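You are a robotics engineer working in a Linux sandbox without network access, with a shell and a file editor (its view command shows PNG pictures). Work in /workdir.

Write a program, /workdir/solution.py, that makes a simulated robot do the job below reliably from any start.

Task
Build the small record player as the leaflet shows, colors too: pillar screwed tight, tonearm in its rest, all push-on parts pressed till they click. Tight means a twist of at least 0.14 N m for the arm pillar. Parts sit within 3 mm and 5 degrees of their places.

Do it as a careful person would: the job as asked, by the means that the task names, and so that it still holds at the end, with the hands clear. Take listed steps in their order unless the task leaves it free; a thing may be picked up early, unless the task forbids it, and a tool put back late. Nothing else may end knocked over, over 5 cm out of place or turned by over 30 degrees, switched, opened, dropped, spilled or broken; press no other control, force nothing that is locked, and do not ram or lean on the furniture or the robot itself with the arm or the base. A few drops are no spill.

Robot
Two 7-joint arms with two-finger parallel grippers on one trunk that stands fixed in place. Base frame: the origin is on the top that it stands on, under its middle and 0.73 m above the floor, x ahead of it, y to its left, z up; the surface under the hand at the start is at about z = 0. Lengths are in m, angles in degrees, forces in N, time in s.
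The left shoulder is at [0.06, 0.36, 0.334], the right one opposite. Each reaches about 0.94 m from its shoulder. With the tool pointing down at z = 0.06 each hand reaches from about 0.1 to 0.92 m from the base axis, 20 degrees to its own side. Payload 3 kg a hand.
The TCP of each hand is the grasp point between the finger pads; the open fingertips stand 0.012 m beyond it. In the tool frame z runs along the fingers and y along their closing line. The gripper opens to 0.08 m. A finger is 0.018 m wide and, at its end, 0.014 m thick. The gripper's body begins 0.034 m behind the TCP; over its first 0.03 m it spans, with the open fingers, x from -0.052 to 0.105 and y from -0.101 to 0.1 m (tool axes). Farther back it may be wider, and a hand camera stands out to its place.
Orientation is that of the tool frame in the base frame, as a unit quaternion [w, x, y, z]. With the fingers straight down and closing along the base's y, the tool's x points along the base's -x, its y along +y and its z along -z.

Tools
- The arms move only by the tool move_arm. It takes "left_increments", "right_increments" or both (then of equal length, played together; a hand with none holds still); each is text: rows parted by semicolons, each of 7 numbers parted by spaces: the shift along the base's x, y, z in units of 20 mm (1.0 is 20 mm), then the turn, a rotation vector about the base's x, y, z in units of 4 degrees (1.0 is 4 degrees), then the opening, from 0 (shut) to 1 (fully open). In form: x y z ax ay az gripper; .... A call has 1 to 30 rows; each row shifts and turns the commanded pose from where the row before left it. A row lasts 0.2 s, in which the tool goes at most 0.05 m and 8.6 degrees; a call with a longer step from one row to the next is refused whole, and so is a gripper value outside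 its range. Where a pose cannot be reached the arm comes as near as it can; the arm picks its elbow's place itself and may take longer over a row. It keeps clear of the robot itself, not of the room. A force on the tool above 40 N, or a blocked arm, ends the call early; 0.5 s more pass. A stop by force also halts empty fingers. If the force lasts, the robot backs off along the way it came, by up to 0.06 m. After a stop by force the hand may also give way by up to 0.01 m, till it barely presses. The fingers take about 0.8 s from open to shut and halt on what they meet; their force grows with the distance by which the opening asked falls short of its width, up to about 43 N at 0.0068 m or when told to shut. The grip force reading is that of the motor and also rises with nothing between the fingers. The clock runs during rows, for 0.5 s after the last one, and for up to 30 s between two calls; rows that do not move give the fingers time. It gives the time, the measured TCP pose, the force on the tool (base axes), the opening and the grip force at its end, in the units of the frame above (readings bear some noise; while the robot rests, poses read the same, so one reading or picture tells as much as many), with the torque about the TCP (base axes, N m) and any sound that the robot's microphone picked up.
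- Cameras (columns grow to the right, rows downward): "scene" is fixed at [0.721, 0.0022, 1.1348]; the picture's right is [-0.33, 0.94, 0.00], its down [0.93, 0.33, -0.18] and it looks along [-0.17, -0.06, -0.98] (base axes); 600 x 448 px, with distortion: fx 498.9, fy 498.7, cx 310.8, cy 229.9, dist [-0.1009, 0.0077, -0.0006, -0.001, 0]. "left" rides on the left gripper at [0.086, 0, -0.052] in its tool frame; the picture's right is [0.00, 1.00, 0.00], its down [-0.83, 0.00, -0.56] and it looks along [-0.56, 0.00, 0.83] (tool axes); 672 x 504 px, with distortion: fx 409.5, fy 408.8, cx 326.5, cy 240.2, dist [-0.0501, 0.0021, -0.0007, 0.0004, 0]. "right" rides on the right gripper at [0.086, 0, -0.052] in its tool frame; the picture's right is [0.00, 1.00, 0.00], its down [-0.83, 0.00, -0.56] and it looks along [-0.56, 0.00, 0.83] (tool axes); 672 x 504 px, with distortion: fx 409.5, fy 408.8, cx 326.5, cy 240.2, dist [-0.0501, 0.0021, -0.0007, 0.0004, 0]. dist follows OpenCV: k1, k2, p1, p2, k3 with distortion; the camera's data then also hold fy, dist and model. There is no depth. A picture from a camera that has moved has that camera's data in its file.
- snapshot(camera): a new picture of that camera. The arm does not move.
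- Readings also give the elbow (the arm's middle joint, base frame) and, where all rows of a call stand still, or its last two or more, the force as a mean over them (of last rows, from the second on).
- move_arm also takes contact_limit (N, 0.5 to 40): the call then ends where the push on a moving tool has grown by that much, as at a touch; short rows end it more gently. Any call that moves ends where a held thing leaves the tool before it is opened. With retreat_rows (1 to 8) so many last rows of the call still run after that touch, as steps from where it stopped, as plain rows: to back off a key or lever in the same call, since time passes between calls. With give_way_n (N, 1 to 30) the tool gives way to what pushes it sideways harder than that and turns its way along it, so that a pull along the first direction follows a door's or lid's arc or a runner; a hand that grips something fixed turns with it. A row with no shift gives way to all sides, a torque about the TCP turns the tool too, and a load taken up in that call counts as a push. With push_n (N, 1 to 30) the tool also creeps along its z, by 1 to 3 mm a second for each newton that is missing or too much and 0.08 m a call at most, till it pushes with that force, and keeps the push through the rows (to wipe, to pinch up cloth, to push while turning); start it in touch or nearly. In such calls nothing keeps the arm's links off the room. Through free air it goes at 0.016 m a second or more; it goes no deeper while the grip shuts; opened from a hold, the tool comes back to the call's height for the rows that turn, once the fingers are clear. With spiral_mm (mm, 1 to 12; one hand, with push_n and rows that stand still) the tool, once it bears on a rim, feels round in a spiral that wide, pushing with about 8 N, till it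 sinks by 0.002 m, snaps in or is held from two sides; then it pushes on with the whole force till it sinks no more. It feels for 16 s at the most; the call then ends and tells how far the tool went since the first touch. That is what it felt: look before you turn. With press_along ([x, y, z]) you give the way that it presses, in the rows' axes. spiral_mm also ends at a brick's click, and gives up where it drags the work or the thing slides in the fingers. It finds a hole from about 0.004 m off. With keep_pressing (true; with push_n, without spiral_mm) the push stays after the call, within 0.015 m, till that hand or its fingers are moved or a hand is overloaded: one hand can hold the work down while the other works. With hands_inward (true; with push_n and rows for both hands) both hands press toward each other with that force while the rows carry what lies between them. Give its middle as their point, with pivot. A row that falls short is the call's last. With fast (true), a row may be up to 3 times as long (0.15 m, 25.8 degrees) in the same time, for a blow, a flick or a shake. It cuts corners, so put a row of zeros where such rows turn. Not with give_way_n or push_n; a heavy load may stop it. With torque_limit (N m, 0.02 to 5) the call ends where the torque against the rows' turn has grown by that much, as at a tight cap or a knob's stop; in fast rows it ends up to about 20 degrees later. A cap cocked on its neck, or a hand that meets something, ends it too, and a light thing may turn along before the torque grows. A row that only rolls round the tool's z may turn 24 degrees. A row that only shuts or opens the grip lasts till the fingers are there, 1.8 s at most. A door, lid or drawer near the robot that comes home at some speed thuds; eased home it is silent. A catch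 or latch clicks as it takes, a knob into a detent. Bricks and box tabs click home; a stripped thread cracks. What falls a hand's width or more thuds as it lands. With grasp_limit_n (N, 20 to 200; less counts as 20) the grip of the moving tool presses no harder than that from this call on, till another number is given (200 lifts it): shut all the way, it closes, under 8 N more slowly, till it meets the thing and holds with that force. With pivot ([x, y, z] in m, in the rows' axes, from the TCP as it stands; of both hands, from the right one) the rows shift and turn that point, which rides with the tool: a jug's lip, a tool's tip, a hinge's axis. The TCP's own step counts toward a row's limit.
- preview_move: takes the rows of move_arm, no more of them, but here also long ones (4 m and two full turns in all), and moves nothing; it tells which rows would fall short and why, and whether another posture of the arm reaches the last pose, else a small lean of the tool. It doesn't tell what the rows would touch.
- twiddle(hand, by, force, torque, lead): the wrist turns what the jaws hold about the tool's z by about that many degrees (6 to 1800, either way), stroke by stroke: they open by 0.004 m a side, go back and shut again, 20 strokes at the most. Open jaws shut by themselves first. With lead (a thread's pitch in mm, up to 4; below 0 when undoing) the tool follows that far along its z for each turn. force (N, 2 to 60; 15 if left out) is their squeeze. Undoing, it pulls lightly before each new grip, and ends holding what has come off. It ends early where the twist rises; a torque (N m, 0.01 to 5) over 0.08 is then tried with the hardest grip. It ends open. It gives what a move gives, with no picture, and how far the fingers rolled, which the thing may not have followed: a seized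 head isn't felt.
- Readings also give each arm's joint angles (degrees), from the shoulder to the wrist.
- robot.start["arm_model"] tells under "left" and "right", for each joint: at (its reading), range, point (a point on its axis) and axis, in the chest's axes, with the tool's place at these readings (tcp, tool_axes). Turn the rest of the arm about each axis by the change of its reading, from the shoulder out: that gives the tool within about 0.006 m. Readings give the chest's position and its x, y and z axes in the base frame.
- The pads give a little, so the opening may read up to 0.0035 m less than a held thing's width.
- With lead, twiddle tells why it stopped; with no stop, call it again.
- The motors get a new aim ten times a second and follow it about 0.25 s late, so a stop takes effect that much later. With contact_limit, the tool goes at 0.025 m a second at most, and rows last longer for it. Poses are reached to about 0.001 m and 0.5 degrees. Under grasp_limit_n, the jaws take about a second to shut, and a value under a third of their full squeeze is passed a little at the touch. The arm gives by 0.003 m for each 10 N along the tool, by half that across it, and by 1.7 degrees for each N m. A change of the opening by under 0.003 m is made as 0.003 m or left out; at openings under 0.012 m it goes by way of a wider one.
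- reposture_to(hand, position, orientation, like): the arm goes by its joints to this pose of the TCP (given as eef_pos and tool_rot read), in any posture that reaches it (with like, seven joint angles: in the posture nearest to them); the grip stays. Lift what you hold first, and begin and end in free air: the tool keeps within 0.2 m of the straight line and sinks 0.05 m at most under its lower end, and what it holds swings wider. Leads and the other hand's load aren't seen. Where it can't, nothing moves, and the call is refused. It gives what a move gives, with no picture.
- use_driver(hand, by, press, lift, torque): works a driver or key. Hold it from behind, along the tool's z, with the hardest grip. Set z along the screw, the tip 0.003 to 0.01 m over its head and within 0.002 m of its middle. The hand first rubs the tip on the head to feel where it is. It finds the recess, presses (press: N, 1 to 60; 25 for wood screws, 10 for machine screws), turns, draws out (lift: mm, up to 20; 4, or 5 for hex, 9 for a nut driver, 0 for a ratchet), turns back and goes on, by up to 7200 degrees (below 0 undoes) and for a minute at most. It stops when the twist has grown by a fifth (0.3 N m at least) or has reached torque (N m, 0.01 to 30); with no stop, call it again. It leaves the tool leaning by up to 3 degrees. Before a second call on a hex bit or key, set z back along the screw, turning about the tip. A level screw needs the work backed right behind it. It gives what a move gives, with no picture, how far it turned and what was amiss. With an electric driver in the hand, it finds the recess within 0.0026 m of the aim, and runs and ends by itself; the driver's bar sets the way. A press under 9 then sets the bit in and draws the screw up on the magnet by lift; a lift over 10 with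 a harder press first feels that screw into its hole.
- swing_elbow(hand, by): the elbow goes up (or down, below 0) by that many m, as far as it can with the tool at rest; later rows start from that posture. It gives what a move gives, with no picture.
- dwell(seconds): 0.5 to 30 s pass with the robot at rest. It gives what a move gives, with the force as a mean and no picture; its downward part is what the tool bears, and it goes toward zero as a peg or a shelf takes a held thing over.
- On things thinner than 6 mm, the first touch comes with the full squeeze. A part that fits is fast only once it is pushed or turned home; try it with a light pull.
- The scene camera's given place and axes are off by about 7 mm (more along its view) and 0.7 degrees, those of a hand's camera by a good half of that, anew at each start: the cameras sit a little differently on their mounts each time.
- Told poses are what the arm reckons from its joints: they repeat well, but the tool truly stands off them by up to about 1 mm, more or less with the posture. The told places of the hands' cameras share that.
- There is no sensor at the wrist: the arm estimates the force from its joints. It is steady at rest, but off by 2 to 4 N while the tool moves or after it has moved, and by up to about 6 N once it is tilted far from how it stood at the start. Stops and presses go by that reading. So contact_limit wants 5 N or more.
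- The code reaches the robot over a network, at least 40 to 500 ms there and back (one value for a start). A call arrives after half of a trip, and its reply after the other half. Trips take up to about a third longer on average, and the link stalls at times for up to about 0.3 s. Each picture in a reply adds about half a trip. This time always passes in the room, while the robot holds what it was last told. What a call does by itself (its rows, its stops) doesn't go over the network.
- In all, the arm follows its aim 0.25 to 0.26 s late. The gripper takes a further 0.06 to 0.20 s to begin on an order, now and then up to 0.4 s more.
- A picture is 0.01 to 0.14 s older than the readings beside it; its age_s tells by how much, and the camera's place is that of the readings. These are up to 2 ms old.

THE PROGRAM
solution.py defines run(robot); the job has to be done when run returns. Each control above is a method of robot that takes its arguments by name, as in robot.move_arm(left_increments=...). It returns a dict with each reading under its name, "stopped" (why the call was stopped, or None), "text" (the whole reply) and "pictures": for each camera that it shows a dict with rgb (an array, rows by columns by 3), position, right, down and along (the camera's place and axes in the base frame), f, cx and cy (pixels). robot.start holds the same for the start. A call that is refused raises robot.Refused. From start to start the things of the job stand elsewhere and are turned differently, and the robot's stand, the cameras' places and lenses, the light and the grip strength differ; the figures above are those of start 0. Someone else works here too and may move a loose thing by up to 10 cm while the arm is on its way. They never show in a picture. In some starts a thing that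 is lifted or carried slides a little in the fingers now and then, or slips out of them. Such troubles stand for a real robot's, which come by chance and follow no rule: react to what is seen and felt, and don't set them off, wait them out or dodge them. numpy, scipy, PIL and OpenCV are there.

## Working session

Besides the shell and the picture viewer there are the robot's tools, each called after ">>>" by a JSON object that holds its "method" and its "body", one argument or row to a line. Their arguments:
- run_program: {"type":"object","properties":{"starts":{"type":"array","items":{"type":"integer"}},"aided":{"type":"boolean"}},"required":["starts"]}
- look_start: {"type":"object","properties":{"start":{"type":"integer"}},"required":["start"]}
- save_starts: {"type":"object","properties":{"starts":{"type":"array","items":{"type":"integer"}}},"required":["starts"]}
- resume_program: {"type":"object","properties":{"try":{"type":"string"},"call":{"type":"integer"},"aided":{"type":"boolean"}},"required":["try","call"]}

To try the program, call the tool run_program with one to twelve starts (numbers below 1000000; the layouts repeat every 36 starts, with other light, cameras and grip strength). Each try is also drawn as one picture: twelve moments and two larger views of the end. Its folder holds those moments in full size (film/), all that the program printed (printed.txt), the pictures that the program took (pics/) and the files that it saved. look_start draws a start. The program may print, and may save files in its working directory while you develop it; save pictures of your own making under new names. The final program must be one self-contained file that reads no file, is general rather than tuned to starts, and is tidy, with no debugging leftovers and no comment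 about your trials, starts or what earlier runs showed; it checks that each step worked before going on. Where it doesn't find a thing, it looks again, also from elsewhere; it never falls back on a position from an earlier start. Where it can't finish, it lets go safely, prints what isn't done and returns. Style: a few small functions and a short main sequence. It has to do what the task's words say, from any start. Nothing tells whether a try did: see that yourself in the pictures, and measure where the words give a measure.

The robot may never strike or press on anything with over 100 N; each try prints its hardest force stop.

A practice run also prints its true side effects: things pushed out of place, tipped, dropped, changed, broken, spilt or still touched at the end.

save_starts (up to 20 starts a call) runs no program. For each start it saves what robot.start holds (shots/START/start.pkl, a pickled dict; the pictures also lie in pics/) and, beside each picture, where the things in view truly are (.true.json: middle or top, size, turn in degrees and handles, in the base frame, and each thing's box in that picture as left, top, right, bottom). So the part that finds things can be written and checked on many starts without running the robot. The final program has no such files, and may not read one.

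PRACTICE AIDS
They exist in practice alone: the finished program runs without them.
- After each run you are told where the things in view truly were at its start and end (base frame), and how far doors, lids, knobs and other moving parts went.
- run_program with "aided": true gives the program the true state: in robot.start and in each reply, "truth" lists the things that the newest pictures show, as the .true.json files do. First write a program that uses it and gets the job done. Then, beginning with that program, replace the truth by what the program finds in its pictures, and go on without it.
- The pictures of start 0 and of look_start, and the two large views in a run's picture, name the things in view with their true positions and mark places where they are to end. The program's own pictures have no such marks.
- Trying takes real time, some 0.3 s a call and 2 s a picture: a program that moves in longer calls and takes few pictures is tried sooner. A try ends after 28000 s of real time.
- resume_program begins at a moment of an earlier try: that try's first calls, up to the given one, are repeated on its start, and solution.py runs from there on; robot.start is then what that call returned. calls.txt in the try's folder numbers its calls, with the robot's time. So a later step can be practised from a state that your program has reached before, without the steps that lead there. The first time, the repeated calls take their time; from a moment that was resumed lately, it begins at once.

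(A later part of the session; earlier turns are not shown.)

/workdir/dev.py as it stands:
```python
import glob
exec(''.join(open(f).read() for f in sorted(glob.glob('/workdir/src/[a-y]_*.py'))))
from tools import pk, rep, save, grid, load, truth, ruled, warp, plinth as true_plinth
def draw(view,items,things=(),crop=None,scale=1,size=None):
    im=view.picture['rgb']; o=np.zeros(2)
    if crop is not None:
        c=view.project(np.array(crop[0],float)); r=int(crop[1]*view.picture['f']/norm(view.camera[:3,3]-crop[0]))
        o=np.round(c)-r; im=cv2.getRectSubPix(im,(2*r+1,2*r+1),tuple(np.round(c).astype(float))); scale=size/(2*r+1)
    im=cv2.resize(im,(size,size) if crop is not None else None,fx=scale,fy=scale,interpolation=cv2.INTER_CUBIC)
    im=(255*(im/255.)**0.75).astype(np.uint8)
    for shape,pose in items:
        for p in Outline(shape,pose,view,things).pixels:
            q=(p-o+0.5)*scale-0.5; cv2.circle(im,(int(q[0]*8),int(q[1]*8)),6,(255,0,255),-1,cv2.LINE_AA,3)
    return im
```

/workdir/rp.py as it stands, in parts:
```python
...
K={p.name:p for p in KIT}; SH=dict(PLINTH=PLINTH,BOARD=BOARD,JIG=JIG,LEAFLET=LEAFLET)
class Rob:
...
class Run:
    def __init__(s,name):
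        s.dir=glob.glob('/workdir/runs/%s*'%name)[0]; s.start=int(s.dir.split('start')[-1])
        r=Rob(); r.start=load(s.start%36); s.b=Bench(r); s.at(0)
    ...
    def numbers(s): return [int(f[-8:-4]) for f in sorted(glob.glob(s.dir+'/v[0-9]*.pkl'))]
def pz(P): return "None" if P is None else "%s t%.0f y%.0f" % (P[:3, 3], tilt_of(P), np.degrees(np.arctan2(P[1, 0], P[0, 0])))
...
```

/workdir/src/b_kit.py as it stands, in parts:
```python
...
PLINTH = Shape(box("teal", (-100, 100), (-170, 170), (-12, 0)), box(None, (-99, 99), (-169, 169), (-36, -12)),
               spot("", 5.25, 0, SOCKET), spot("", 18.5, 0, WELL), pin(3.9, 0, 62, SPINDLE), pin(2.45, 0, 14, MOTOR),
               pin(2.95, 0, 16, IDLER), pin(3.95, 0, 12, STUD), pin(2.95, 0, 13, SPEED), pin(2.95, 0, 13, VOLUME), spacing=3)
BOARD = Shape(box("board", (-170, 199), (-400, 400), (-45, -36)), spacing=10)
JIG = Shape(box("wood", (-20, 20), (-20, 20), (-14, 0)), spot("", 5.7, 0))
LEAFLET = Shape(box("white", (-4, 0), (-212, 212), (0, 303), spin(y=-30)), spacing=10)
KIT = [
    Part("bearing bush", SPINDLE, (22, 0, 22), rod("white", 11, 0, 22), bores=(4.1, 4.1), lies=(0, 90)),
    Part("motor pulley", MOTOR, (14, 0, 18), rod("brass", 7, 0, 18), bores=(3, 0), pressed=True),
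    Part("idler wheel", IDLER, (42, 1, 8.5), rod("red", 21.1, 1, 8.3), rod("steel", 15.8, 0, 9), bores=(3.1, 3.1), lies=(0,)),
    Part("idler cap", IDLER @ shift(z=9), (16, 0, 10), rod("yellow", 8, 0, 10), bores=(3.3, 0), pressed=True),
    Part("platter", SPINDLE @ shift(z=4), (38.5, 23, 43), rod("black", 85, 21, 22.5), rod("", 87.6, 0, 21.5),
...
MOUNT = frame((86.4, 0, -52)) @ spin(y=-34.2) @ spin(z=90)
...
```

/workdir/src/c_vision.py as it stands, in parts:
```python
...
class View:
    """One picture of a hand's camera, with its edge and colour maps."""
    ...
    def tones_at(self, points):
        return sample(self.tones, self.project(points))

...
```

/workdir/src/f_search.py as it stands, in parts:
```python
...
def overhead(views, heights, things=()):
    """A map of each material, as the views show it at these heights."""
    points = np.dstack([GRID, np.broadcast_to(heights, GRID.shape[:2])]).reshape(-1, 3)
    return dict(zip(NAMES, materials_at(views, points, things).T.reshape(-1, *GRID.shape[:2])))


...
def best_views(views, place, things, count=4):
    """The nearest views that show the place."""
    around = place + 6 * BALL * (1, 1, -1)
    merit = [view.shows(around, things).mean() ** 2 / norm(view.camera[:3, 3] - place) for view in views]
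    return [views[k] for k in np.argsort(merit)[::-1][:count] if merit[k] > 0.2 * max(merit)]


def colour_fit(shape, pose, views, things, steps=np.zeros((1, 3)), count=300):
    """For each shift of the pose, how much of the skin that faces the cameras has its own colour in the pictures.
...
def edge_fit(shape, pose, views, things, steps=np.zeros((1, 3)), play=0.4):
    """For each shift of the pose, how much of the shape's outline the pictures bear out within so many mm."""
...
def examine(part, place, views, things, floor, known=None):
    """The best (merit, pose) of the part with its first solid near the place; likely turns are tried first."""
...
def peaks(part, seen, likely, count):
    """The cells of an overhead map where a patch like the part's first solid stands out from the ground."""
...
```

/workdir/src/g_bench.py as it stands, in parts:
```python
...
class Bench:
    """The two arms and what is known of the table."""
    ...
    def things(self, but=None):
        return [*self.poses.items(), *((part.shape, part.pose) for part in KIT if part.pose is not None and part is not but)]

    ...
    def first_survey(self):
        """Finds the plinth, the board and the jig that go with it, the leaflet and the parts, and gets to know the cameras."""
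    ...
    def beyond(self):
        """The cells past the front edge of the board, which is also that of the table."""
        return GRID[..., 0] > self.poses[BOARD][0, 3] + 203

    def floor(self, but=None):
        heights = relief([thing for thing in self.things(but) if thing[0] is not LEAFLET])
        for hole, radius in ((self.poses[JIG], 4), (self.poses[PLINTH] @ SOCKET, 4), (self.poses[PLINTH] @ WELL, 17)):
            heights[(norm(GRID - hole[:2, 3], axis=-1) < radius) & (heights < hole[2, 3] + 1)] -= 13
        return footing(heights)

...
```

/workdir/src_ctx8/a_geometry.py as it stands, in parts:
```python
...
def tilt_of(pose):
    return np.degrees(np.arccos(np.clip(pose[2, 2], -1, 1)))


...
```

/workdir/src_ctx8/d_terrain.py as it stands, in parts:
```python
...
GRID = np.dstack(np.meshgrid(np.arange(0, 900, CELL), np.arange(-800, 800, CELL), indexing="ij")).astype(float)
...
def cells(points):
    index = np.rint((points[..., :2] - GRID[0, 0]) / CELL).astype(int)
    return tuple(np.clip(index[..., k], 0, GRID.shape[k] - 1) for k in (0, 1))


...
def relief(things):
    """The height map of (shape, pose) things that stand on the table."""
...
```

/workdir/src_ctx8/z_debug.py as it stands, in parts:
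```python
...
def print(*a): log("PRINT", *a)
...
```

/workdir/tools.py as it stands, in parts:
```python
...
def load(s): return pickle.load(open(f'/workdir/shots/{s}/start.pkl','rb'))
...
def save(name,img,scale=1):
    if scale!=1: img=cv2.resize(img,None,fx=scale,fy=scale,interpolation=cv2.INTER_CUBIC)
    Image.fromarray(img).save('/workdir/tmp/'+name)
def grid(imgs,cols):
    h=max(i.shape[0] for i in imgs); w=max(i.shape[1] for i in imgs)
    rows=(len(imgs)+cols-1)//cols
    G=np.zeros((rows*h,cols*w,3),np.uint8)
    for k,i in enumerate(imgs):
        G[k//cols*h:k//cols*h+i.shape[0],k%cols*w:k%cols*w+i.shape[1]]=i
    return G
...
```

```bash
cd /workdir; ls runs/020_start289 runs/020_start289/pics | head -24; ls runs/020_start289/pics | wc -l; cat runs/020_start289/pics/$(ls runs/020_start289/pics | grep json | sed -n 30p) | head -c 900; echo; sed -n 95,150p runs/020_start289/calls.txt | awk '{printf "%s:%s ",$1,substr($4,1,4)}'
```

```text
runs/020_start289:
calls.txt
film
film.png
pics
printed.txt
solution.py

runs/020_start289/pics:
000_left.json
000_left.png
000_right.json
000_right.png
000_scene.json
000_scene.png
003_left.json
003_left.png
004_right.json
004_right.png
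009_right.json
009_right.png
012_right.json
012_right.png
017_right.json
228
{"position": [0.5291, -0.2608, 0.1657], "right": [-0.8428, -0.3506, -0.4082], "down": [-0.5291, 0.6778, 0.5104], "along": [0.0977, 0.6462, -0.7569], "f": 409.5, "cx": 326.5, "cy": 240.2, "fy": 408.8, "dist": [-0.0501, 0.0021, -0.0007, 0.0004, 0], "model": "radial", "age_s": 0.038}
95:snap 96:repo 97:snap 98:move 99:repo 100:move 101:snap 102:repo 103:move 104:repo 105:snap 106:snap 107:repo 108:repo 109:snap 110:move 111:repo 112:snap 113:move 114:repo 115:move 116:snap 117:repo 118:snap 119:repo 120:snap 121:move 122:repo 123:move 124:snap 125:repo 126:snap 127:move 128:repo 129:move 130:snap 131:repo 132:repo 133:repo 134:snap 135:repo 136:snap 137:repo 138:move 139:snap 140:move 141:repo 142:snap 143:repo 144:snap 145:repo 146:snap 147:repo 148:snap 149:repo 150:snap 
```

```bash
cd /workdir && export OMP_NUM_THREADS=1 OPENBLAS_NUM_THREADS=1; cat > fp.py <<'E'
"""replay of runs without the debug layer, from their pics folder"""
from rp import *
import json,os
class Fin:
    def __init__(s,name):
        s.dir=glob.glob('/workdir/runs/%s*'%name)[0]; s.start=int(s.dir.split('start')[-1])
        r=Rob(); r.start=load(s.start%36); b=s.b=Bench(r)
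        s.files={int(os.path.basename(f).split('_')[0]):f for f in glob.glob(s.dir+'/pics/*.json') if 'scene' not in f and '/000_' not in f}
        s.numbers=sorted(s.files); f='/workdir/tmp/fin_%s.pkl'%name
        for p in KIT: p.pose,p.built,p.sought=None,False,[]
        if not os.path.exists(f):
            V=s.views(*s.numbers[:18]); b.overview=lambda *a:V[:2]; b.tours=lambda c:V[2:]; b.first_survey(); del b.overview,b.tours
            pickle.dump(([b.poses[k] for k in SH.values()],[(p.pose,p.fit) for p in KIT],b.clutter,[(a.lens.error,a.lens.cast) for a in b.arms]),open(f,'wb'))
        P,Q,b.clutter,L=pickle.load(open(f,'rb')); b.poses={k:dict(zip(SH.values(),P))[k] for k in (PLINTH,LEAFLET,BOARD,JIG)}
        for p,q in zip(KIT,Q): p.pose,p.fit=q
        for a,l in zip(b.arms,L): a.lens.error,a.lens.cast=l
    def built(s,name):
        for p in KIT[:KIT.index(K[name])]: p.built,p.pose=True,s.b.poses[PLINTH]@p.seat
    def view(s,n,opening=80):
        f=s.files[n]; p=json.load(open(f)); p['rgb']=cv2.imread(f[:-4]+'png')[...,::-1].copy()
        v=View(p,s.b.arms['right' in os.path.basename(f)].lens,opening); v.number=n; return v
    def views(s,*ns): return [s.view(n) for n in ns]
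    def where(s,lo=0,hi=9999):
        out=[]
        for n in s.numbers:
            if lo<=n<=hi:
                p=json.load(open(s.files[n])); T=np.eye(4); T[:3,:3]=np.transpose([p[k] for k in('right','down','along')]); T[:3,3]=np.array(p['position'])*1000; T=T@inv(MOUNT)
                out.append('%d%s(%d,%d,%d l%d)'%(n,os.path.basename(s.files[n]).split('_')[1][0],*T[:3,3],180-tilt_of(T)))
        return ' '.join(out)
E
cat > t1.py <<'E'
from fp import *
r=Fin('020_start289'); b=r.b; p=K['motor pulley']; print(p.fit,pz(p.pose)); print(r.where(50,340))
E
python t1.py
```

```text
0.7701163177897014 [ 583.28 -639.26    1.15] t0 y-4
50l(509,227,229 l0) 52l(509,227,229 l0) 55l(509,227,230 l0) 57l(509,227,229 l0) 62r(359,-150,95 l0) 66r(359,-150,76 l0) 71r(360,-150,96 l0) 74r(359,-150,75 l0) 79r(359,-150,71 l0) 82r(360,-149,36 l0) 87r(515,-172,146 l0) 97r(516,-173,117 l23) 102r(515,-173,117 l24) 107r(516,-173,117 l0) 109r(516,-173,117 l23) 114r(547,-619,155 l24) 118r(540,-616,173 l24) 121r(583,-639,63 l0) 125r(552,-622,111 l35) 130l(429,259,419 l29) 131r(429,-260,419 l30) 135r(547,-117,220 l0) 138r(547,-117,263 l22) 142r(547,-117,240 l0) 145r(547,-117,264 l21) 147r(547,-446,230 l0) 151r(543,-446,249 l11) 154r(547,-447,249 l0) 158r(542,-446,250 l11) 163l(546,-117,239 l0) 165l(546,-117,263 l21) 168l(546,-117,220 l0) 171l(547,-117,284 l22) 174l(547,212,230 l0) 176l(546,213,230 l0) 178l(546,212,229 l0) 180l(547,212,229 l0) 185r(466,-501,94 l0) 188r(466,-500,153 l0) 190r(466,-500,93 l0) 194r(465,-500,153 l0) 198l(429,259,419 l29) 199r(430,-260,419 l30) 203r(550,-107,219 l0) 206r(551,-108,263 l22) 210r(550,-108,239 l0) 212r(551,-108,264 l21) 217r(551,-438,230 l0) 220r(551,-437,289 l0) 223r(550,-438,249 l0) 226r(550,-438,290 l0) 231l(549,-107,240 l0) 233l(550,-108,264 l21) 236l(549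,-107,239 l0) 238l(550,-108,283 l22) 241l(550,222,230 l0) 243l(550,221,230 l0) 245l(550,222,229 l0) 247l(550,221,229 l0) 251r(520,-641,143 l0) 254r(520,-641,103 l0) 256r(527,-646,102 l11) 259r(520,-641,83 l0) 265r(517,-450,77 l24) 269r(517,-450,77 l23) 273r(517,-450,77 l0) 278r(509,-448,95 l24) 283l(429,259,420 l29) 284r(430,-260,419 l30) 287r(508,-99,219 l0) 290r(509,-99,263 l22) 294r(509,-100,219 l0) 296r(508,-99,264 l21) 298r(508,-428,250 l0) 300r(509,-429,249 l0) 302r(508,-429,230 l0) 305r(508,-429,249 l0) 311l(509,-99,219 l0) 314l(508,-99,264 l21) 316l(507,-99,219 l0) 318l(508,-99,263 l22) 320l(508,230,230 l0) 322l(508,230,230 l0) 325l(508,230,229 l0) 327l(507,230,229 l0) 331r(522,-643,138 l0) 333r(522,-644,98 l0) 335r(529,-648,97 l11) 337r(523,-643,98 l0)
```

```bash
cd /workdir && export OMP_NUM_THREADS=1 OPENBLAS_NUM_THREADS=1; rm -f tmp/*.png; grep -h -A2 "==== motor" runs/01[5-9]_start{109,145,181,217,253}/log.txt 2>/dev/null | grep locate; cat > t1.py <<'E'
from fp import *
r=Fin('020_start289'); b=r.b; p=K['motor pulley']; p.pose=None
V=r.views(*r.numbers[:18]); c=np.array([658,-512,10.]); th=b.things(); fl=b.floor()
f,P=examine(p,c,V,th,fl); B=best_views(V,c,th); print(f,pz(P),edge_fit(p.shape,P,B,th),colour_fit(p.shape,P,B,th),[a.lens.cast for a in b.arms])
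seen=overhead(V,fl[...,1]+14,th); i,j=cells(c)
print({k:round(float(v[i-2:i+3,j-2:j+3].mean()),2) for k,v in seen.items()})
taken=relief([(q.shape,q.pose) for q in KIT if q.pose is not None])>0
seen["board"] = np.maximum(seen["board"], (b.beyond() | taken) * (1 - seen["wood"]))
print([tuple(GRID[k]) for k in peaks(p,seen,np.abs(GRID[...,1]+100)<640,12)])
for v in B: print(v.number,v.tones_at(P[None,:3,3]+P[:3,2]*9+(0,0,5))-v.lens.cast)
br=cv2.resize((seen['brass'][i-80:i+40,j-80:j+40]*255).clip(0,255).astype(np.uint8),(330,330))
save('a.png',grid([draw(v,[],(),crop=(c,50),size=330) for v in B]+[draw(v,[(p.shape,P)],(),crop=(c,50),size=330) for v in B[:3]]+[np.dstack([br]*3)],4))
E
python t1.py | sed 's/np.float64//g'
```

```text
locate fit 1.11 [ 657.4 -509.3   18.9] t162 y130 TRUE d[ 0.6  0.1 -0.4] t162 y-82.0 (3s)
1.0857897710732765 [ 656.91 -509.83   19.58] t162 y132 [0.71] [0.64] [array([-0.01,  0.  ,  4.91]), array([-0.  , -0.01,  5.07])]
{'board': 0.0, 'wood': 0.01, 'mat': 0.0, 'teal': 0.0, 'black': 0.0, 'white': 0.0, 'cream': 0.0, 'steel': 0.0, 'chrome': 0.0, 'yellow': 0.06, 'brass': 0.85, 'orange': 0.04, 'red': 0.0, 'blue': 0.0}
[((502.0), (-430.0)), ((522.0), (-418.0)), ((500.0), (-414.0)), ((658.0), (-510.0)), ((356.0), (-442.0)), ((366.0), (-150.0)), ((708.0), (-730.0)), ((82.0), (-546.0)), ((594.0), (-692.0)), ((436.0), (-502.0)), ((646.0), (-68.0)), ((526.0), (-504.0))]
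25 [[ 0.27 -0.67 -1.04]]
31 [[ 0.71 -1.44 -2.18]]
27 [[ 0.24 -0.67 -1.03]]
9 [[ 0.12 -0.58 -0.17]]
```

View /workdir/tmp/a.png

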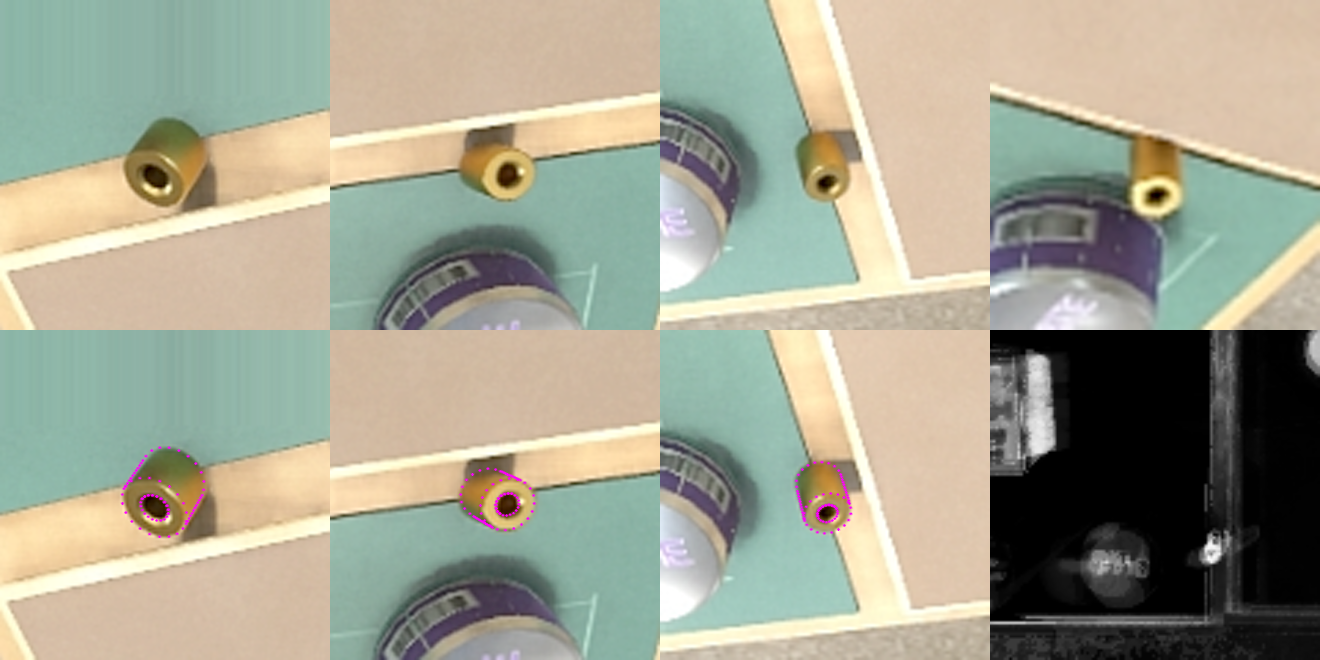

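```bash
cd /workdir; ls; wc -l src/*; cat fp.py
```

```text
cal1.py
dev.py
e1.py
ed.py
exp1.py
exp2.py
exphead.py
explib.py
final_v1.py
fp.py
lg
m1.py
meas.py
mk
pics
rp.py
runs
shots
sm
solution.py
src
src_ctx5
src_ctx6
src_ctx7
src_ctx8
st.py
start0
sv.py
t1.py
t2.py
t_cal.py
t_clut.py
t_col.py
t_cream.py
t_drop.py
t_find.py
t_find2.py
t_hard.py
t_ik.py
t_ik2.py
t_leaf.py
t_moved.py
t_p2.py
t_peak.py
t_plan.py
t_prof.py
t_q3.py
t_rest.py
t_show.py
t_sprof.py
tmp
tools.py
x_urge.py
  123 src/a_geometry.py
   75 src/b_kit.py
  180 src/c_vision.py
   46 src/d_terrain.py
  185 src/e_arm.py
  223 src/f_search.py
  128 src/g_bench.py
  159 src/h_plan.py
  253 src/i_skills.py
   94 src/z_debug.py
 1466 total
"""replay of runs without the debug layer, from their pics folder"""
from rp import *
import json,os
class Fin:
    def __init__(s,name):
        s.dir=glob.glob('/workdir/runs/%s*'%name)[0]; s.start=int(s.dir.split('start')[-1])
        r=Rob(); r.start=load(s.start%36); b=s.b=Bench(r)
        s.files={int(os.path.basename(f).split('_')[0]):f for f in glob.glob(s.dir+'/pics/*.json') if 'scene' not in f and '/000_' not in f}
        s.numbers=sorted(s.files); f='/workdir/tmp/fin_%s.pkl'%name
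        for p in KIT: p.pose,p.built,p.sought=None,False,[]
        if not os.path.exists(f):
            V=s.views(*s.numbers[:18]); b.overview=lambda *a:V[:2]; b.tours=lambda c:V[2:]; b.first_survey(); del b.overview,b.tours
            pickle.dump(([b.poses[k] for k in SH.values()],[(p.pose,p.fit) for p in KIT],b.clutter,[(a.lens.error,a.lens.cast) for a in b.arms]),open(f,'wb'))
        P,Q,b.clutter,L=pickle.load(open(f,'rb')); b.poses={k:dict(zip(SH.values(),P))[k] for k in (PLINTH,LEAFLET,BOARD,JIG)}
        for p,q in zip(KIT,Q): p.pose,p.fit=q
        for a,l in zip(b.arms,L): a.lens.error,a.lens.cast=l
    def built(s,name):
        for p in KIT[:KIT.index(K[name])]: p.built,p.pose=True,s.b.poses[PLINTH]@p.seat
    def view(s,n,opening=80):
        f=s.files[n]; p=json.load(open(f)); p['rgb']=cv2.imread(f[:-4]+'png')[...,::-1].copy()
        v=View(p,s.b.arms['right' in os.path.basename(f)].lens,opening); v.number=n; return v
    def views(s,*ns): return [s.view(n) for n in ns]
    def where(s,lo=0,hi=9999):
        out=[]
        for n in s.numbers:
            if lo<=n<=hi:
                p=json.load(open(s.files[n])); T=np.eye(4); T[:3,:3]=np.transpose([p[k] for k in('right','down','along')]); T[:3,3]=np.array(p['position'])*1000; T=T@inv(MOUNT)
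                out.append('%d%s(%d,%d,%d l%d)'%(n,os.path.basename(s.files[n]).split('_')[1][0],*T[:3,3],180-tilt_of(T)))
        return ' '.join(out)
```

```bash
cd /workdir; cat src/f_search.py src/g_bench.py
```

```text
# ---------------------------------------------------------------- finding things

CLEAR = 1.25


def materials_at(views, points, things=()):
    """How much of each material the views show at these points; near views count most."""
    total, weight = np.zeros((len(points), len(NAMES)), np.float32), np.zeros(len(points), np.float32)
    for view, some in itertools.product(views, np.array_split(np.arange(len(points)), 1 + len(points) // 30000)):
        seen = some[view.shows(points[some], things)]
        share = (300 / norm(points[seen] - view.camera[:3, 3], axis=1)) ** 3
        total[seen] += view.materials(view.tones_at(points[seen]), slice(None)) * share[:, None]
        weight[seen] += share
    return total / (weight[:, None] + 1e-3)


def overhead(views, heights, things=()):
    """A map of each material, as the views show it at these heights."""
    points = np.dstack([GRID, np.broadcast_to(heights, GRID.shape[:2])]).reshape(-1, 3)
    return dict(zip(NAMES, materials_at(views, points, things).T.reshape(-1, *GRID.shape[:2])))


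def clutter_heights(views, suspect, things):
    """How high things that are not known may stand in the suspect cells: as far up as no view shows the table."""
    heights = np.zeros(GRID.shape[:2], np.float32)
    for level in range(6, 110, 12):
        shares = materials_at(views, np.insert(GRID[suspect], 2, level, axis=1), things)
        suspect[suspect] = shares[:, :3].sum(1) < 0.12
        suspect = cv2.morphologyEx(suspect.astype(np.uint8), cv2.MORPH_OPEN, disc(4 if level < 10 else 2)) > 0
        heights[suspect] = level + 12
    return heights


def rectangle(seen, inner, outer, yaws):
    """The pose of the inner rectangle (two corners) that stands out most from the outer one in a map."""
    found, steps = [], np.arange(-450, 451, CELL)
    for yaw in yaws:
        local = np.dstack(np.meshgrid(steps, steps, indexing="ij")) @ spin(z=yaw)[:2, :2]
        within, around = (((local > low) & (local < high)).all(-1) for low, high in (inner, outer))
        contrast = cv2.filter2D(seen, -1, within / within.sum() - (around & ~within) / (around & ~within).sum(),
                                borderType=cv2.BORDER_CONSTANT)
        found.append((contrast.max(), shift(*GRID.reshape(-1, 2)[contrast.argmax()]) @ spin(z=yaw)))
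    return max(found, key=first)


def rough_plinth(views, where=1):
    """How clearly the plinth stands out by its colour, and about where."""
    seen = overhead(views, 45)
    clear, pose = rectangle((seen["teal"] + seen["mat"]) * where, ((-100, -170), (100, 170)), ((-135, -205), (135, 205)), range(-45, 46, 3))
    return clear, shift(z=45.1) @ pose


def best_views(views, place, things, count=4):
    """The nearest views that show the place."""
    around = place + 6 * BALL * (1, 1, -1)
    merit = [view.shows(around, things).mean() ** 2 / norm(view.camera[:3, 3] - place) for view in views]
    return [views[k] for k in np.argsort(merit)[::-1][:count] if merit[k] > 0.2 * max(merit)]


def colour_fit(shape, pose, views, things, steps=np.zeros((1, 3)), count=300):
    """For each shift of the pose, how much of the skin that faces the cameras has its own colour in the pictures.

    Chrome counts only where it mirrors what is above."""
    coloured = np.flatnonzero(shape.colours != "")[:count]
    points, normals = apply(pose, shape.skin[coloured, 0]), shape.skin[coloured, 1] @ pose[:3, :3].T
    own, total, weight = np.array([NAMES.index(name) for name in shape.colours[coloured]]), 0, 1e-6
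    for view in views:
        sight = unit(view.camera[:3, 3] - points)
        share = (sight * normals).sum(1)
        seen = (share > 0.1) & ((own != NAMES.index("chrome")) | (2 * share * normals[:, 2] - sight[:, 2] > 0.3))
        seen[seen] = view.shows(points[seen], [(shape, pose), *things])
        tones = sample(view.tones, view.project(points[seen]) + view.drift(points.mean(0), steps))
        total, weight = total + view.materials(tones, own[seen]) @ share[seen], weight + share[seen].sum()
    return total / weight


def edge_fit(shape, pose, views, things, steps=np.zeros((1, 3)), play=0.4):
    """For each shift of the pose, how much of the shape's outline the pictures bear out within so many mm."""
    found, whole, middle = 0, 20, apply(pose, shape.middle)
    for view in views:
        outline = Outline(shape, pose, view, things)
        pixels, aside = outline.pixels + view.drift(middle, steps), outline.normal * play * 410 / norm(view.camera[:3, 3] - middle)
        match = np.max([view.along(sample(view.edges, pixels + k * aside), outline.normal)[0] for k in (-1, 0, 1)], 0)
        found, whole = found + (match * np.abs(match)) @ outline.weight, whole + outline.weight.sum()
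    return found / whole


def bore_fit(part, pose, views, things):
    """From -1 to 1: whether the ends that the pictures show are open or closed as the part's are."""
    ring = np.array([(np.cos(angle), np.sin(angle), 0) for angle in np.radians(range(0, 360, 45))])
    total, weight, radius = 0, 0.3, max(part.bores)
    for bore, height, outward in zip(part.bores, (0, part.top), (-1, 1)):
        points = apply(pose, np.vstack([ring * (radius + 2.3), ring * radius * 0.3, ring * radius * 0.7]) + UP * height)
        for view in views if radius else ():
            share = max(0, outward * pose[:3, 2] @ unit(view.camera[:3, 3] - points[0]) - 0.25) * view.shows(points, things).all()
            outer, inner = np.split(view.tones_at(points)[:, 2], [len(ring)])
            darkness = np.clip((np.median(outer) - np.sort(inner)[:4].mean() - 0.25) / 0.15, -1, 1)
            total, weight = total + share * darkness * (1 if bore else -1), weight + share
    return total / weight


def footing(heights):
    """The lowest and the highest that the floor of this height map may be in each cell."""
    return np.dstack([cv2.erode(heights, disc(2)), cv2.dilate(heights, disc(1))])


def wobble(shape, pose, floor):
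    """By how many mm the pose falls short of resting on the floor: sunk into it, afloat or about to tip."""
    points = apply(pose, shape.corners)
    least, most = points[:, 2] - floor[cells(points)].T
    slopes = np.array(list(itertools.product(np.linspace(-0.5, 0.5, 11), repeat=2)))
    return max(-least.min(), (most - slopes @ (points - apply(pose, shape.centres[0]))[:, :2].T).min(1).max())


def merit(part, pose, views, things):
    fits = edge_fit(part.shape, pose, views, things) + 0.6 * colour_fit(part.shape, pose, views, things)
    return fits[0] + 0.12 * bore_fit(part, pose, views, things) + 0.04 * pose[2, 2]


def stances(part, tilts):
    """The turns with these tilts in which the part looks different."""
    step = int(np.clip(330 / part.shape.reach, 4, 24))
    return [spin(z=yaw) @ spin(y=tilt) for tilt in tilts
            for yaw in range(0, 360, step if not part.round else 360 if tilt % 180 == 0 else 45 if tilt % 150 < 30 else step)]


def variations(part, pose):
    """Turns near that of the pose, also end for end and rolled."""
    lean = min(12, 200 / part.shape.reach)
    return [frame(turn=turn_of(pose)) @ spin(x * lean, y * lean) @ spin(x=flip) @ spin(z=roll) for x in (-1, 0, 1) for y in (-1, 0, 1)
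            for flip in (0, 180)[:len(part.lies)] for roll in range(0, 180, 45 if part.name == "arm rest" else 180)]


def guess(part, turn, place, views, floor):
    """The best (fit, pose) of the part, turned like that, at rest near the place."""
    shape, span = part.shape, 16 if part.top > 50 else 10
    steps = np.array([(x, y, 0) for x, y in itertools.product(np.arange(-span, span + 1, 2.0), repeat=2) if np.hypot(x, y) <= span])
    pose = shift(*place) @ turn @ shift(*-shape.centres[0])
    points = apply(pose, shape.corners) + steps[:, None]
    steps[:, 2] = (floor[cells(points)][..., 0] - points[..., 2]).max(1)
    pose, steps = shift(z=np.median(steps[:, 2])) @ pose, steps - UP * np.median(steps[:, 2])
    fits = edge_fit(shape, pose, views, (), steps, 0.7) + 0.6 * colour_fit(shape, pose, views, (), steps, 80)
    pose = shift(*steps[fits.argmax()]) @ pose
    return fits.max() + 0.12 * bore_fit(part, pose, views, ()), pose


def levelled(part, pose):
    """The nearest pose in which the part can lie on a level floor."""
    lean = min((tilt - tilt_of(pose) for tilt in part.lies), key=abs)
    return nudged(pose, np.r_[0, 0, 0, lean * unit(np.cross(UP, pose[:3, 2] + (1e-6, 0, 0)))], apply(pose, part.shape.centres[0]))


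def polished(part, pose, views, things, floor):
    """The best (merit, pose) near this pose: lying level or, where the floor is uneven, also leaning."""
    def fitted(start, rise, tilt):
        found = refine(part.shape, start, views, things, (2, 2, rise, tilt, tilt, 8), (3, 2, 1.5, 1.2))
        return merit(part, found, views, things) - 0.07 * np.clip(wobble(part.shape, found, floor) - 1, 0, 4) - 0.005 * tilt, found

    uneven = np.ptp(floor[cells(apply(pose, part.shape.corners))]) > 2
    return max([fitted(levelled(part, pose), 0.7, 2 if part.name == "arm rest" else 0.02)]
               + ([fitted(pose, 1.5, 8)] if uneven else []), key=first)


def examine(part, place, views, things, floor, known=None):
    """The best (merit, pose) of the part with its first solid near the place; likely turns are tried first."""
    def best_of(turns, near):
        guesses = sorted((guess(part, turn, near, views[:3], floor) for turn in turns), key=first, reverse=True)
        return max([best] + [polished(part, pose, views, things, floor) for fit, pose in guesses[:3] if fit > 0.3], key=first)

    views, best, lean = best_views(views, place, things), (0, None), min(25, 500 / part.shape.reach)
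    uneven = np.ptp(floor[cells(place + (part.shape.reach + 8) * BALL)]) > 2
    if views and known is not None:
        best = polished(part, known, views, things, floor)
    groups = [variations(part, known) if known is not None else [], stances(part, [tilt for tilt in part.lies if tilt % 180 == 0]),
              stances(part, [tilt for tilt in part.lies if tilt % 180]),
              stances(part, {180 - abs(180 - abs(tilt + way * lean)) for tilt in part.lies for way in (-1, 1) if uneven})]
    for turns in groups if views else ():
        best = best_of(turns, place) if best[0] < CLEAR else best
    return best_of(variations(part, best[1]), apply(best[1], part.shape.centres[0])) if 0.35 < best[0] < CLEAR else best


def first(pair):
    return pair[0]


def peaks(part, seen, likely, count):
    """The cells of an overhead map where a patch like the part's first solid stands out from the ground."""
    shape, radius = part.shape, int(np.sqrt(np.prod(np.sort(np.ptp(part.shape.solids[0][1], axis=0))[1:]) / 4) / CELL)
    centre, reach = shape.centres[0], shape.radii[0]
    colours = np.where(np.isin(shape.colours, ("", "chrome")), "steel", shape.colours)[norm(shape.skin[:, 0] - centre, axis=1) < reach + 1]
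    inner, ring = disc(radius) / disc(radius).sum(), disc(int(reach / CELL) + 8) - np.pad(disc(int(reach / CELL) + 3), 5)
    own = sum(np.sqrt(np.abs(cv2.filter2D(seen[name], -1, inner)) * (colours == name).mean()) for name in set(colours))
    contrast = own ** 2 * cv2.filter2D(sum(seen[name] for name in NAMES[:GROUNDS]), -1, ring / ring.sum()) ** 2 * likely
    tops = np.argwhere((contrast == cv2.dilate(contrast, disc(radius + 2))) & (contrast > np.clip(contrast.max(), 0.2, 1) / 4))
    return sorted(map(tuple, tops), key=lambda cell: -contrast[cell])[:count]


def cover(shape, pose):
    """A map of the cells under the shape."""
    corners = np.transpose(cells(apply(pose, shape.corners)))[:, ::-1].astype(np.int32)
    return cv2.fillConvexPoly(np.zeros(GRID.shape[:2], np.uint8), cv2.convexHull(corners), 1) > 0


def identify(parts, views, things, floor, seen, likely, least, earlier):
    """Gives poses to the parts that the views show, to the clearest first; earlier poses compete too.

    A find counts less in unlikely cells, and where the part has been sought in vain."""
    def trust(part, fit, pose):
        centre = apply(pose, part.shape.centres[0])
        return fit * likely[cells(centre)] * 0.8 ** sum(norm(place - centre) < 60 for place in part.sought)

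    tried = {(part, None): found for part, found in earlier.items()}
    for count, enough in ((1, CLEAR), (2, 1.1), (4, 0.95), (12, 0)):
        for part in (part for part in parts if part.pose is None):
            for cell in peaks(part, seen, likely, count):
                if (part, cell) not in tried:
                    tried[part, cell] = examine(part, np.r_[GRID[cell], floor[cell][0] + 10], views, things, floor)
        finds = [(part, fit, pose) for (part, _), (fit, pose) in tried.items() if fit > least]
        for part, fit, pose in sorted(finds, key=lambda find: -trust(*find)):
            if part.pose is None and trust(part, fit, pose) > enough:
                part.pose, part.fit, likely = pose, fit, likely * ~cover(part.shape, pose)


# ---------------------------------------------------------------- the work place

class Bench:
    """The two arms and what is known of the table."""

    def __init__(self, robot):
        self.arms = [Arm(robot, name) for name in ("left", "right")]
        self.poses, self.clutter = {}, np.full(GRID.shape[:2], 110, np.float32)

    def things(self, but=None):
        return [*self.poses.items(), *((part.shape, part.pose) for part in KIT if part.pose is not None and part is not but)]

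    def terrain(self, but=None, share=1):
        clutter = self.clutter if share == 1 else share * cv2.erode(self.clutter, disc(3))
        return Terrain(np.maximum(relief(self.things(but)), clutter))

    def park(self, arm):
        pose = aim((330, 620 * arm.side, 350))
        if norm(arm.tool - pose) > 20:
            arm.travel(pose, self.terrain())

    def other(self, arm):
        return self.arms[1 - self.arms.index(arm)]

    def use(self, arm):
        """Gets the other arm out of this one's way."""
        self.park(self.other(arm))
        return arm

    def place(self, shape, pose):
        self.poses[shape] = pose
        for part in KIT:
            part.pose = self.poses[PLINTH] @ part.seat if part.built else part.pose

    def refit(self, shape, views, held, but=None):
        """Updates the pose of the plinth or the jig from close pictures, if they show enough of it."""
        others = [thing for thing in self.things(but) if thing[0] is not shape] + held
        if sum(Outline(shape, self.poses[shape], view, others).weight.sum() for view in views) < 80:
            return
        pose = refine(shape, self.poses[shape], views, others, (2, 2, 0.01, 0.01, 0.01, 1), (10, 6, 3, 2, 1.5, 1.2))
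        if edge_fit(shape, pose, views, others)[0] < 0.25:
            raise Trouble("the plinth or the jig is not where it was")
        self.place(shape, pose)

    def overview(self, x, y):
        """A picture of each hand from high up."""
        for arm in self.arms:
            arm.grip = 80
            arm.travel(aim((x, y * arm.side, 420), 0, 30), self.terrain())
        return [arm.look() for arm in self.arms]

    def tours(self, centre):
        """Pictures of the middle and both ends of the board from all sides."""
        views, terrain = [], self.terrain()
        for arm in self.arms[::-1]:
            views += self.use(arm).tour(centre, terrain, (0, 22, 0, 22)) + arm.tour(centre + (0, 330 * arm.side, 10), terrain)
        return views

    def fitted_plinth(self, pose, views, lenses=()):
        """The best (fit, pose) of the plinth near a rough pose."""
        built = [(part.shape, pose @ part.seat) for part in KIT if part.built]
        for windows in ((12, 8, 5, 3, 2), (3, 2, 1.5, 1), (1.5, 1)):
            pose = refine(PLINTH, pose, views, built, (10, 10, 0.3, 0.01, 0.01, 2), windows, lenses)
        return edge_fit(PLINTH, pose, views, built)[0], pose

    def balance(self, views):
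        """Learns each camera's colour cast from the board."""
        points = apply(self.poses[PLINTH], BOARD.skin[BOARD.skin[:, 1, 2] > 0.9, 0])
        for arm in self.arms:
            tones = np.vstack([view.tones_at(points[view.shows(points, self.things()[:1])]) for view in views if view.lens is arm.lens])
            arm.lens.cast = np.r_[np.median(tones[:, :2], 0) - (0.16, -0.18), np.percentile(tones[:, 2], 70)]

    def first_survey(self):
        """Finds the plinth, the board and the jig that go with it, the leaflet and the parts, and gets to know the cameras."""
        for x, y in ((430, 260), (500, 200), (380, 330)):
            views = self.overview(x, y)
            clear, plinth = rough_plinth(views)
            if clear > 0.25:
                break
        else:
            raise Trouble("the plinth is not to be seen")
        self.place(PLINTH, plinth)
        self.balance(views)
        _, self.poses[LEAFLET] = rectangle(overhead(views, 0)["white"], ((-40, -210), (0, 210)), ((-40, -240), (25, 240)), range(-24, 25, 2))
        views += self.tours(np.r_[plinth[:2, 3], 220])
        _, plinth = self.fitted_plinth(plinth, views, [arm.lens for arm in self.arms])
        self.poses.update({PLINTH: plinth, BOARD: plinth, JIG: plinth @ shift(-119, 319, -22)})
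        self.balance(views)
        self.take_stock(views)

    def survey(self):
        """Looks the whole table over again, from somewhere else than before."""
        views = self.overview(430, 260) + self.tours(np.r_[self.poses[BOARD][:2, 3] + RANDOM.uniform(-45, 45, 2), 220])
        poses = self.poses[PLINTH], rough_plinth(views, cover(BOARD, self.poses[BOARD]))[1]
        self.place(PLINTH, max((self.fitted_plinth(pose, views) for pose in poses), key=first)[1])
        self.take_stock(views)

    def take_stock(self, views):
        """Finds the loose parts that are not clearly where they were, and what else stands about."""
        earlier = {part: examine(part, part.centre, views, self.things(part), self.floor(part), part.pose)
                   for part in KIT if part.pose is not None and not part.built}
        for part, (fit, pose) in earlier.items():
            part.fit, part.pose = fit, pose if fit > 1 else None
        self.search(KIT, views, 0.6, earlier)
        unknown = (cv2.dilate(relief(self.things()), disc(3)) == 0) & ~self.beyond()
        self.clutter = cv2.dilate(clutter_heights(views, unknown, list(self.poses.items())), disc(4))

    def beyond(self):
        """The cells past the front edge of the board, which is also that of the table."""
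        return GRID[..., 0] > self.poses[BOARD][0, 3] + 203

    def floor(self, but=None):
        heights = relief([thing for thing in self.things(but) if thing[0] is not LEAFLET])
        for hole, radius in ((self.poses[JIG], 4), (self.poses[PLINTH] @ SOCKET, 4), (self.poses[PLINTH] @ WELL, 17)):
            heights[(norm(GRID - hole[:2, 3], axis=-1) < radius) & (heights < hole[2, 3] + 1)] -= 13
        return footing(heights)

    def search(self, parts, views, least, earlier):
        """Looks for these parts all over the pictures."""
        things, floor = self.things(), self.floor()
        seen = overhead(views, floor[..., 1] + 14, things)
        taken = relief([(part.shape, part.pose) for part in KIT if part.pose is not None]) > 0
        seen["board"] = np.maximum(seen["board"], (self.beyond() | taken) * (1 - seen["wood"]))
        near = (np.abs(GRID - self.poses[BOARD][:2, 3] + (35, 0)) < (275, 640)).all(-1)
        allowed = near & (cv2.dilate(relief([(LEAFLET, self.poses[LEAFLET])]), disc(4)) == 0)
        identify(parts, views, things, floor, seen, allowed * (1 - 0.25 * taken), least, earlier)
```

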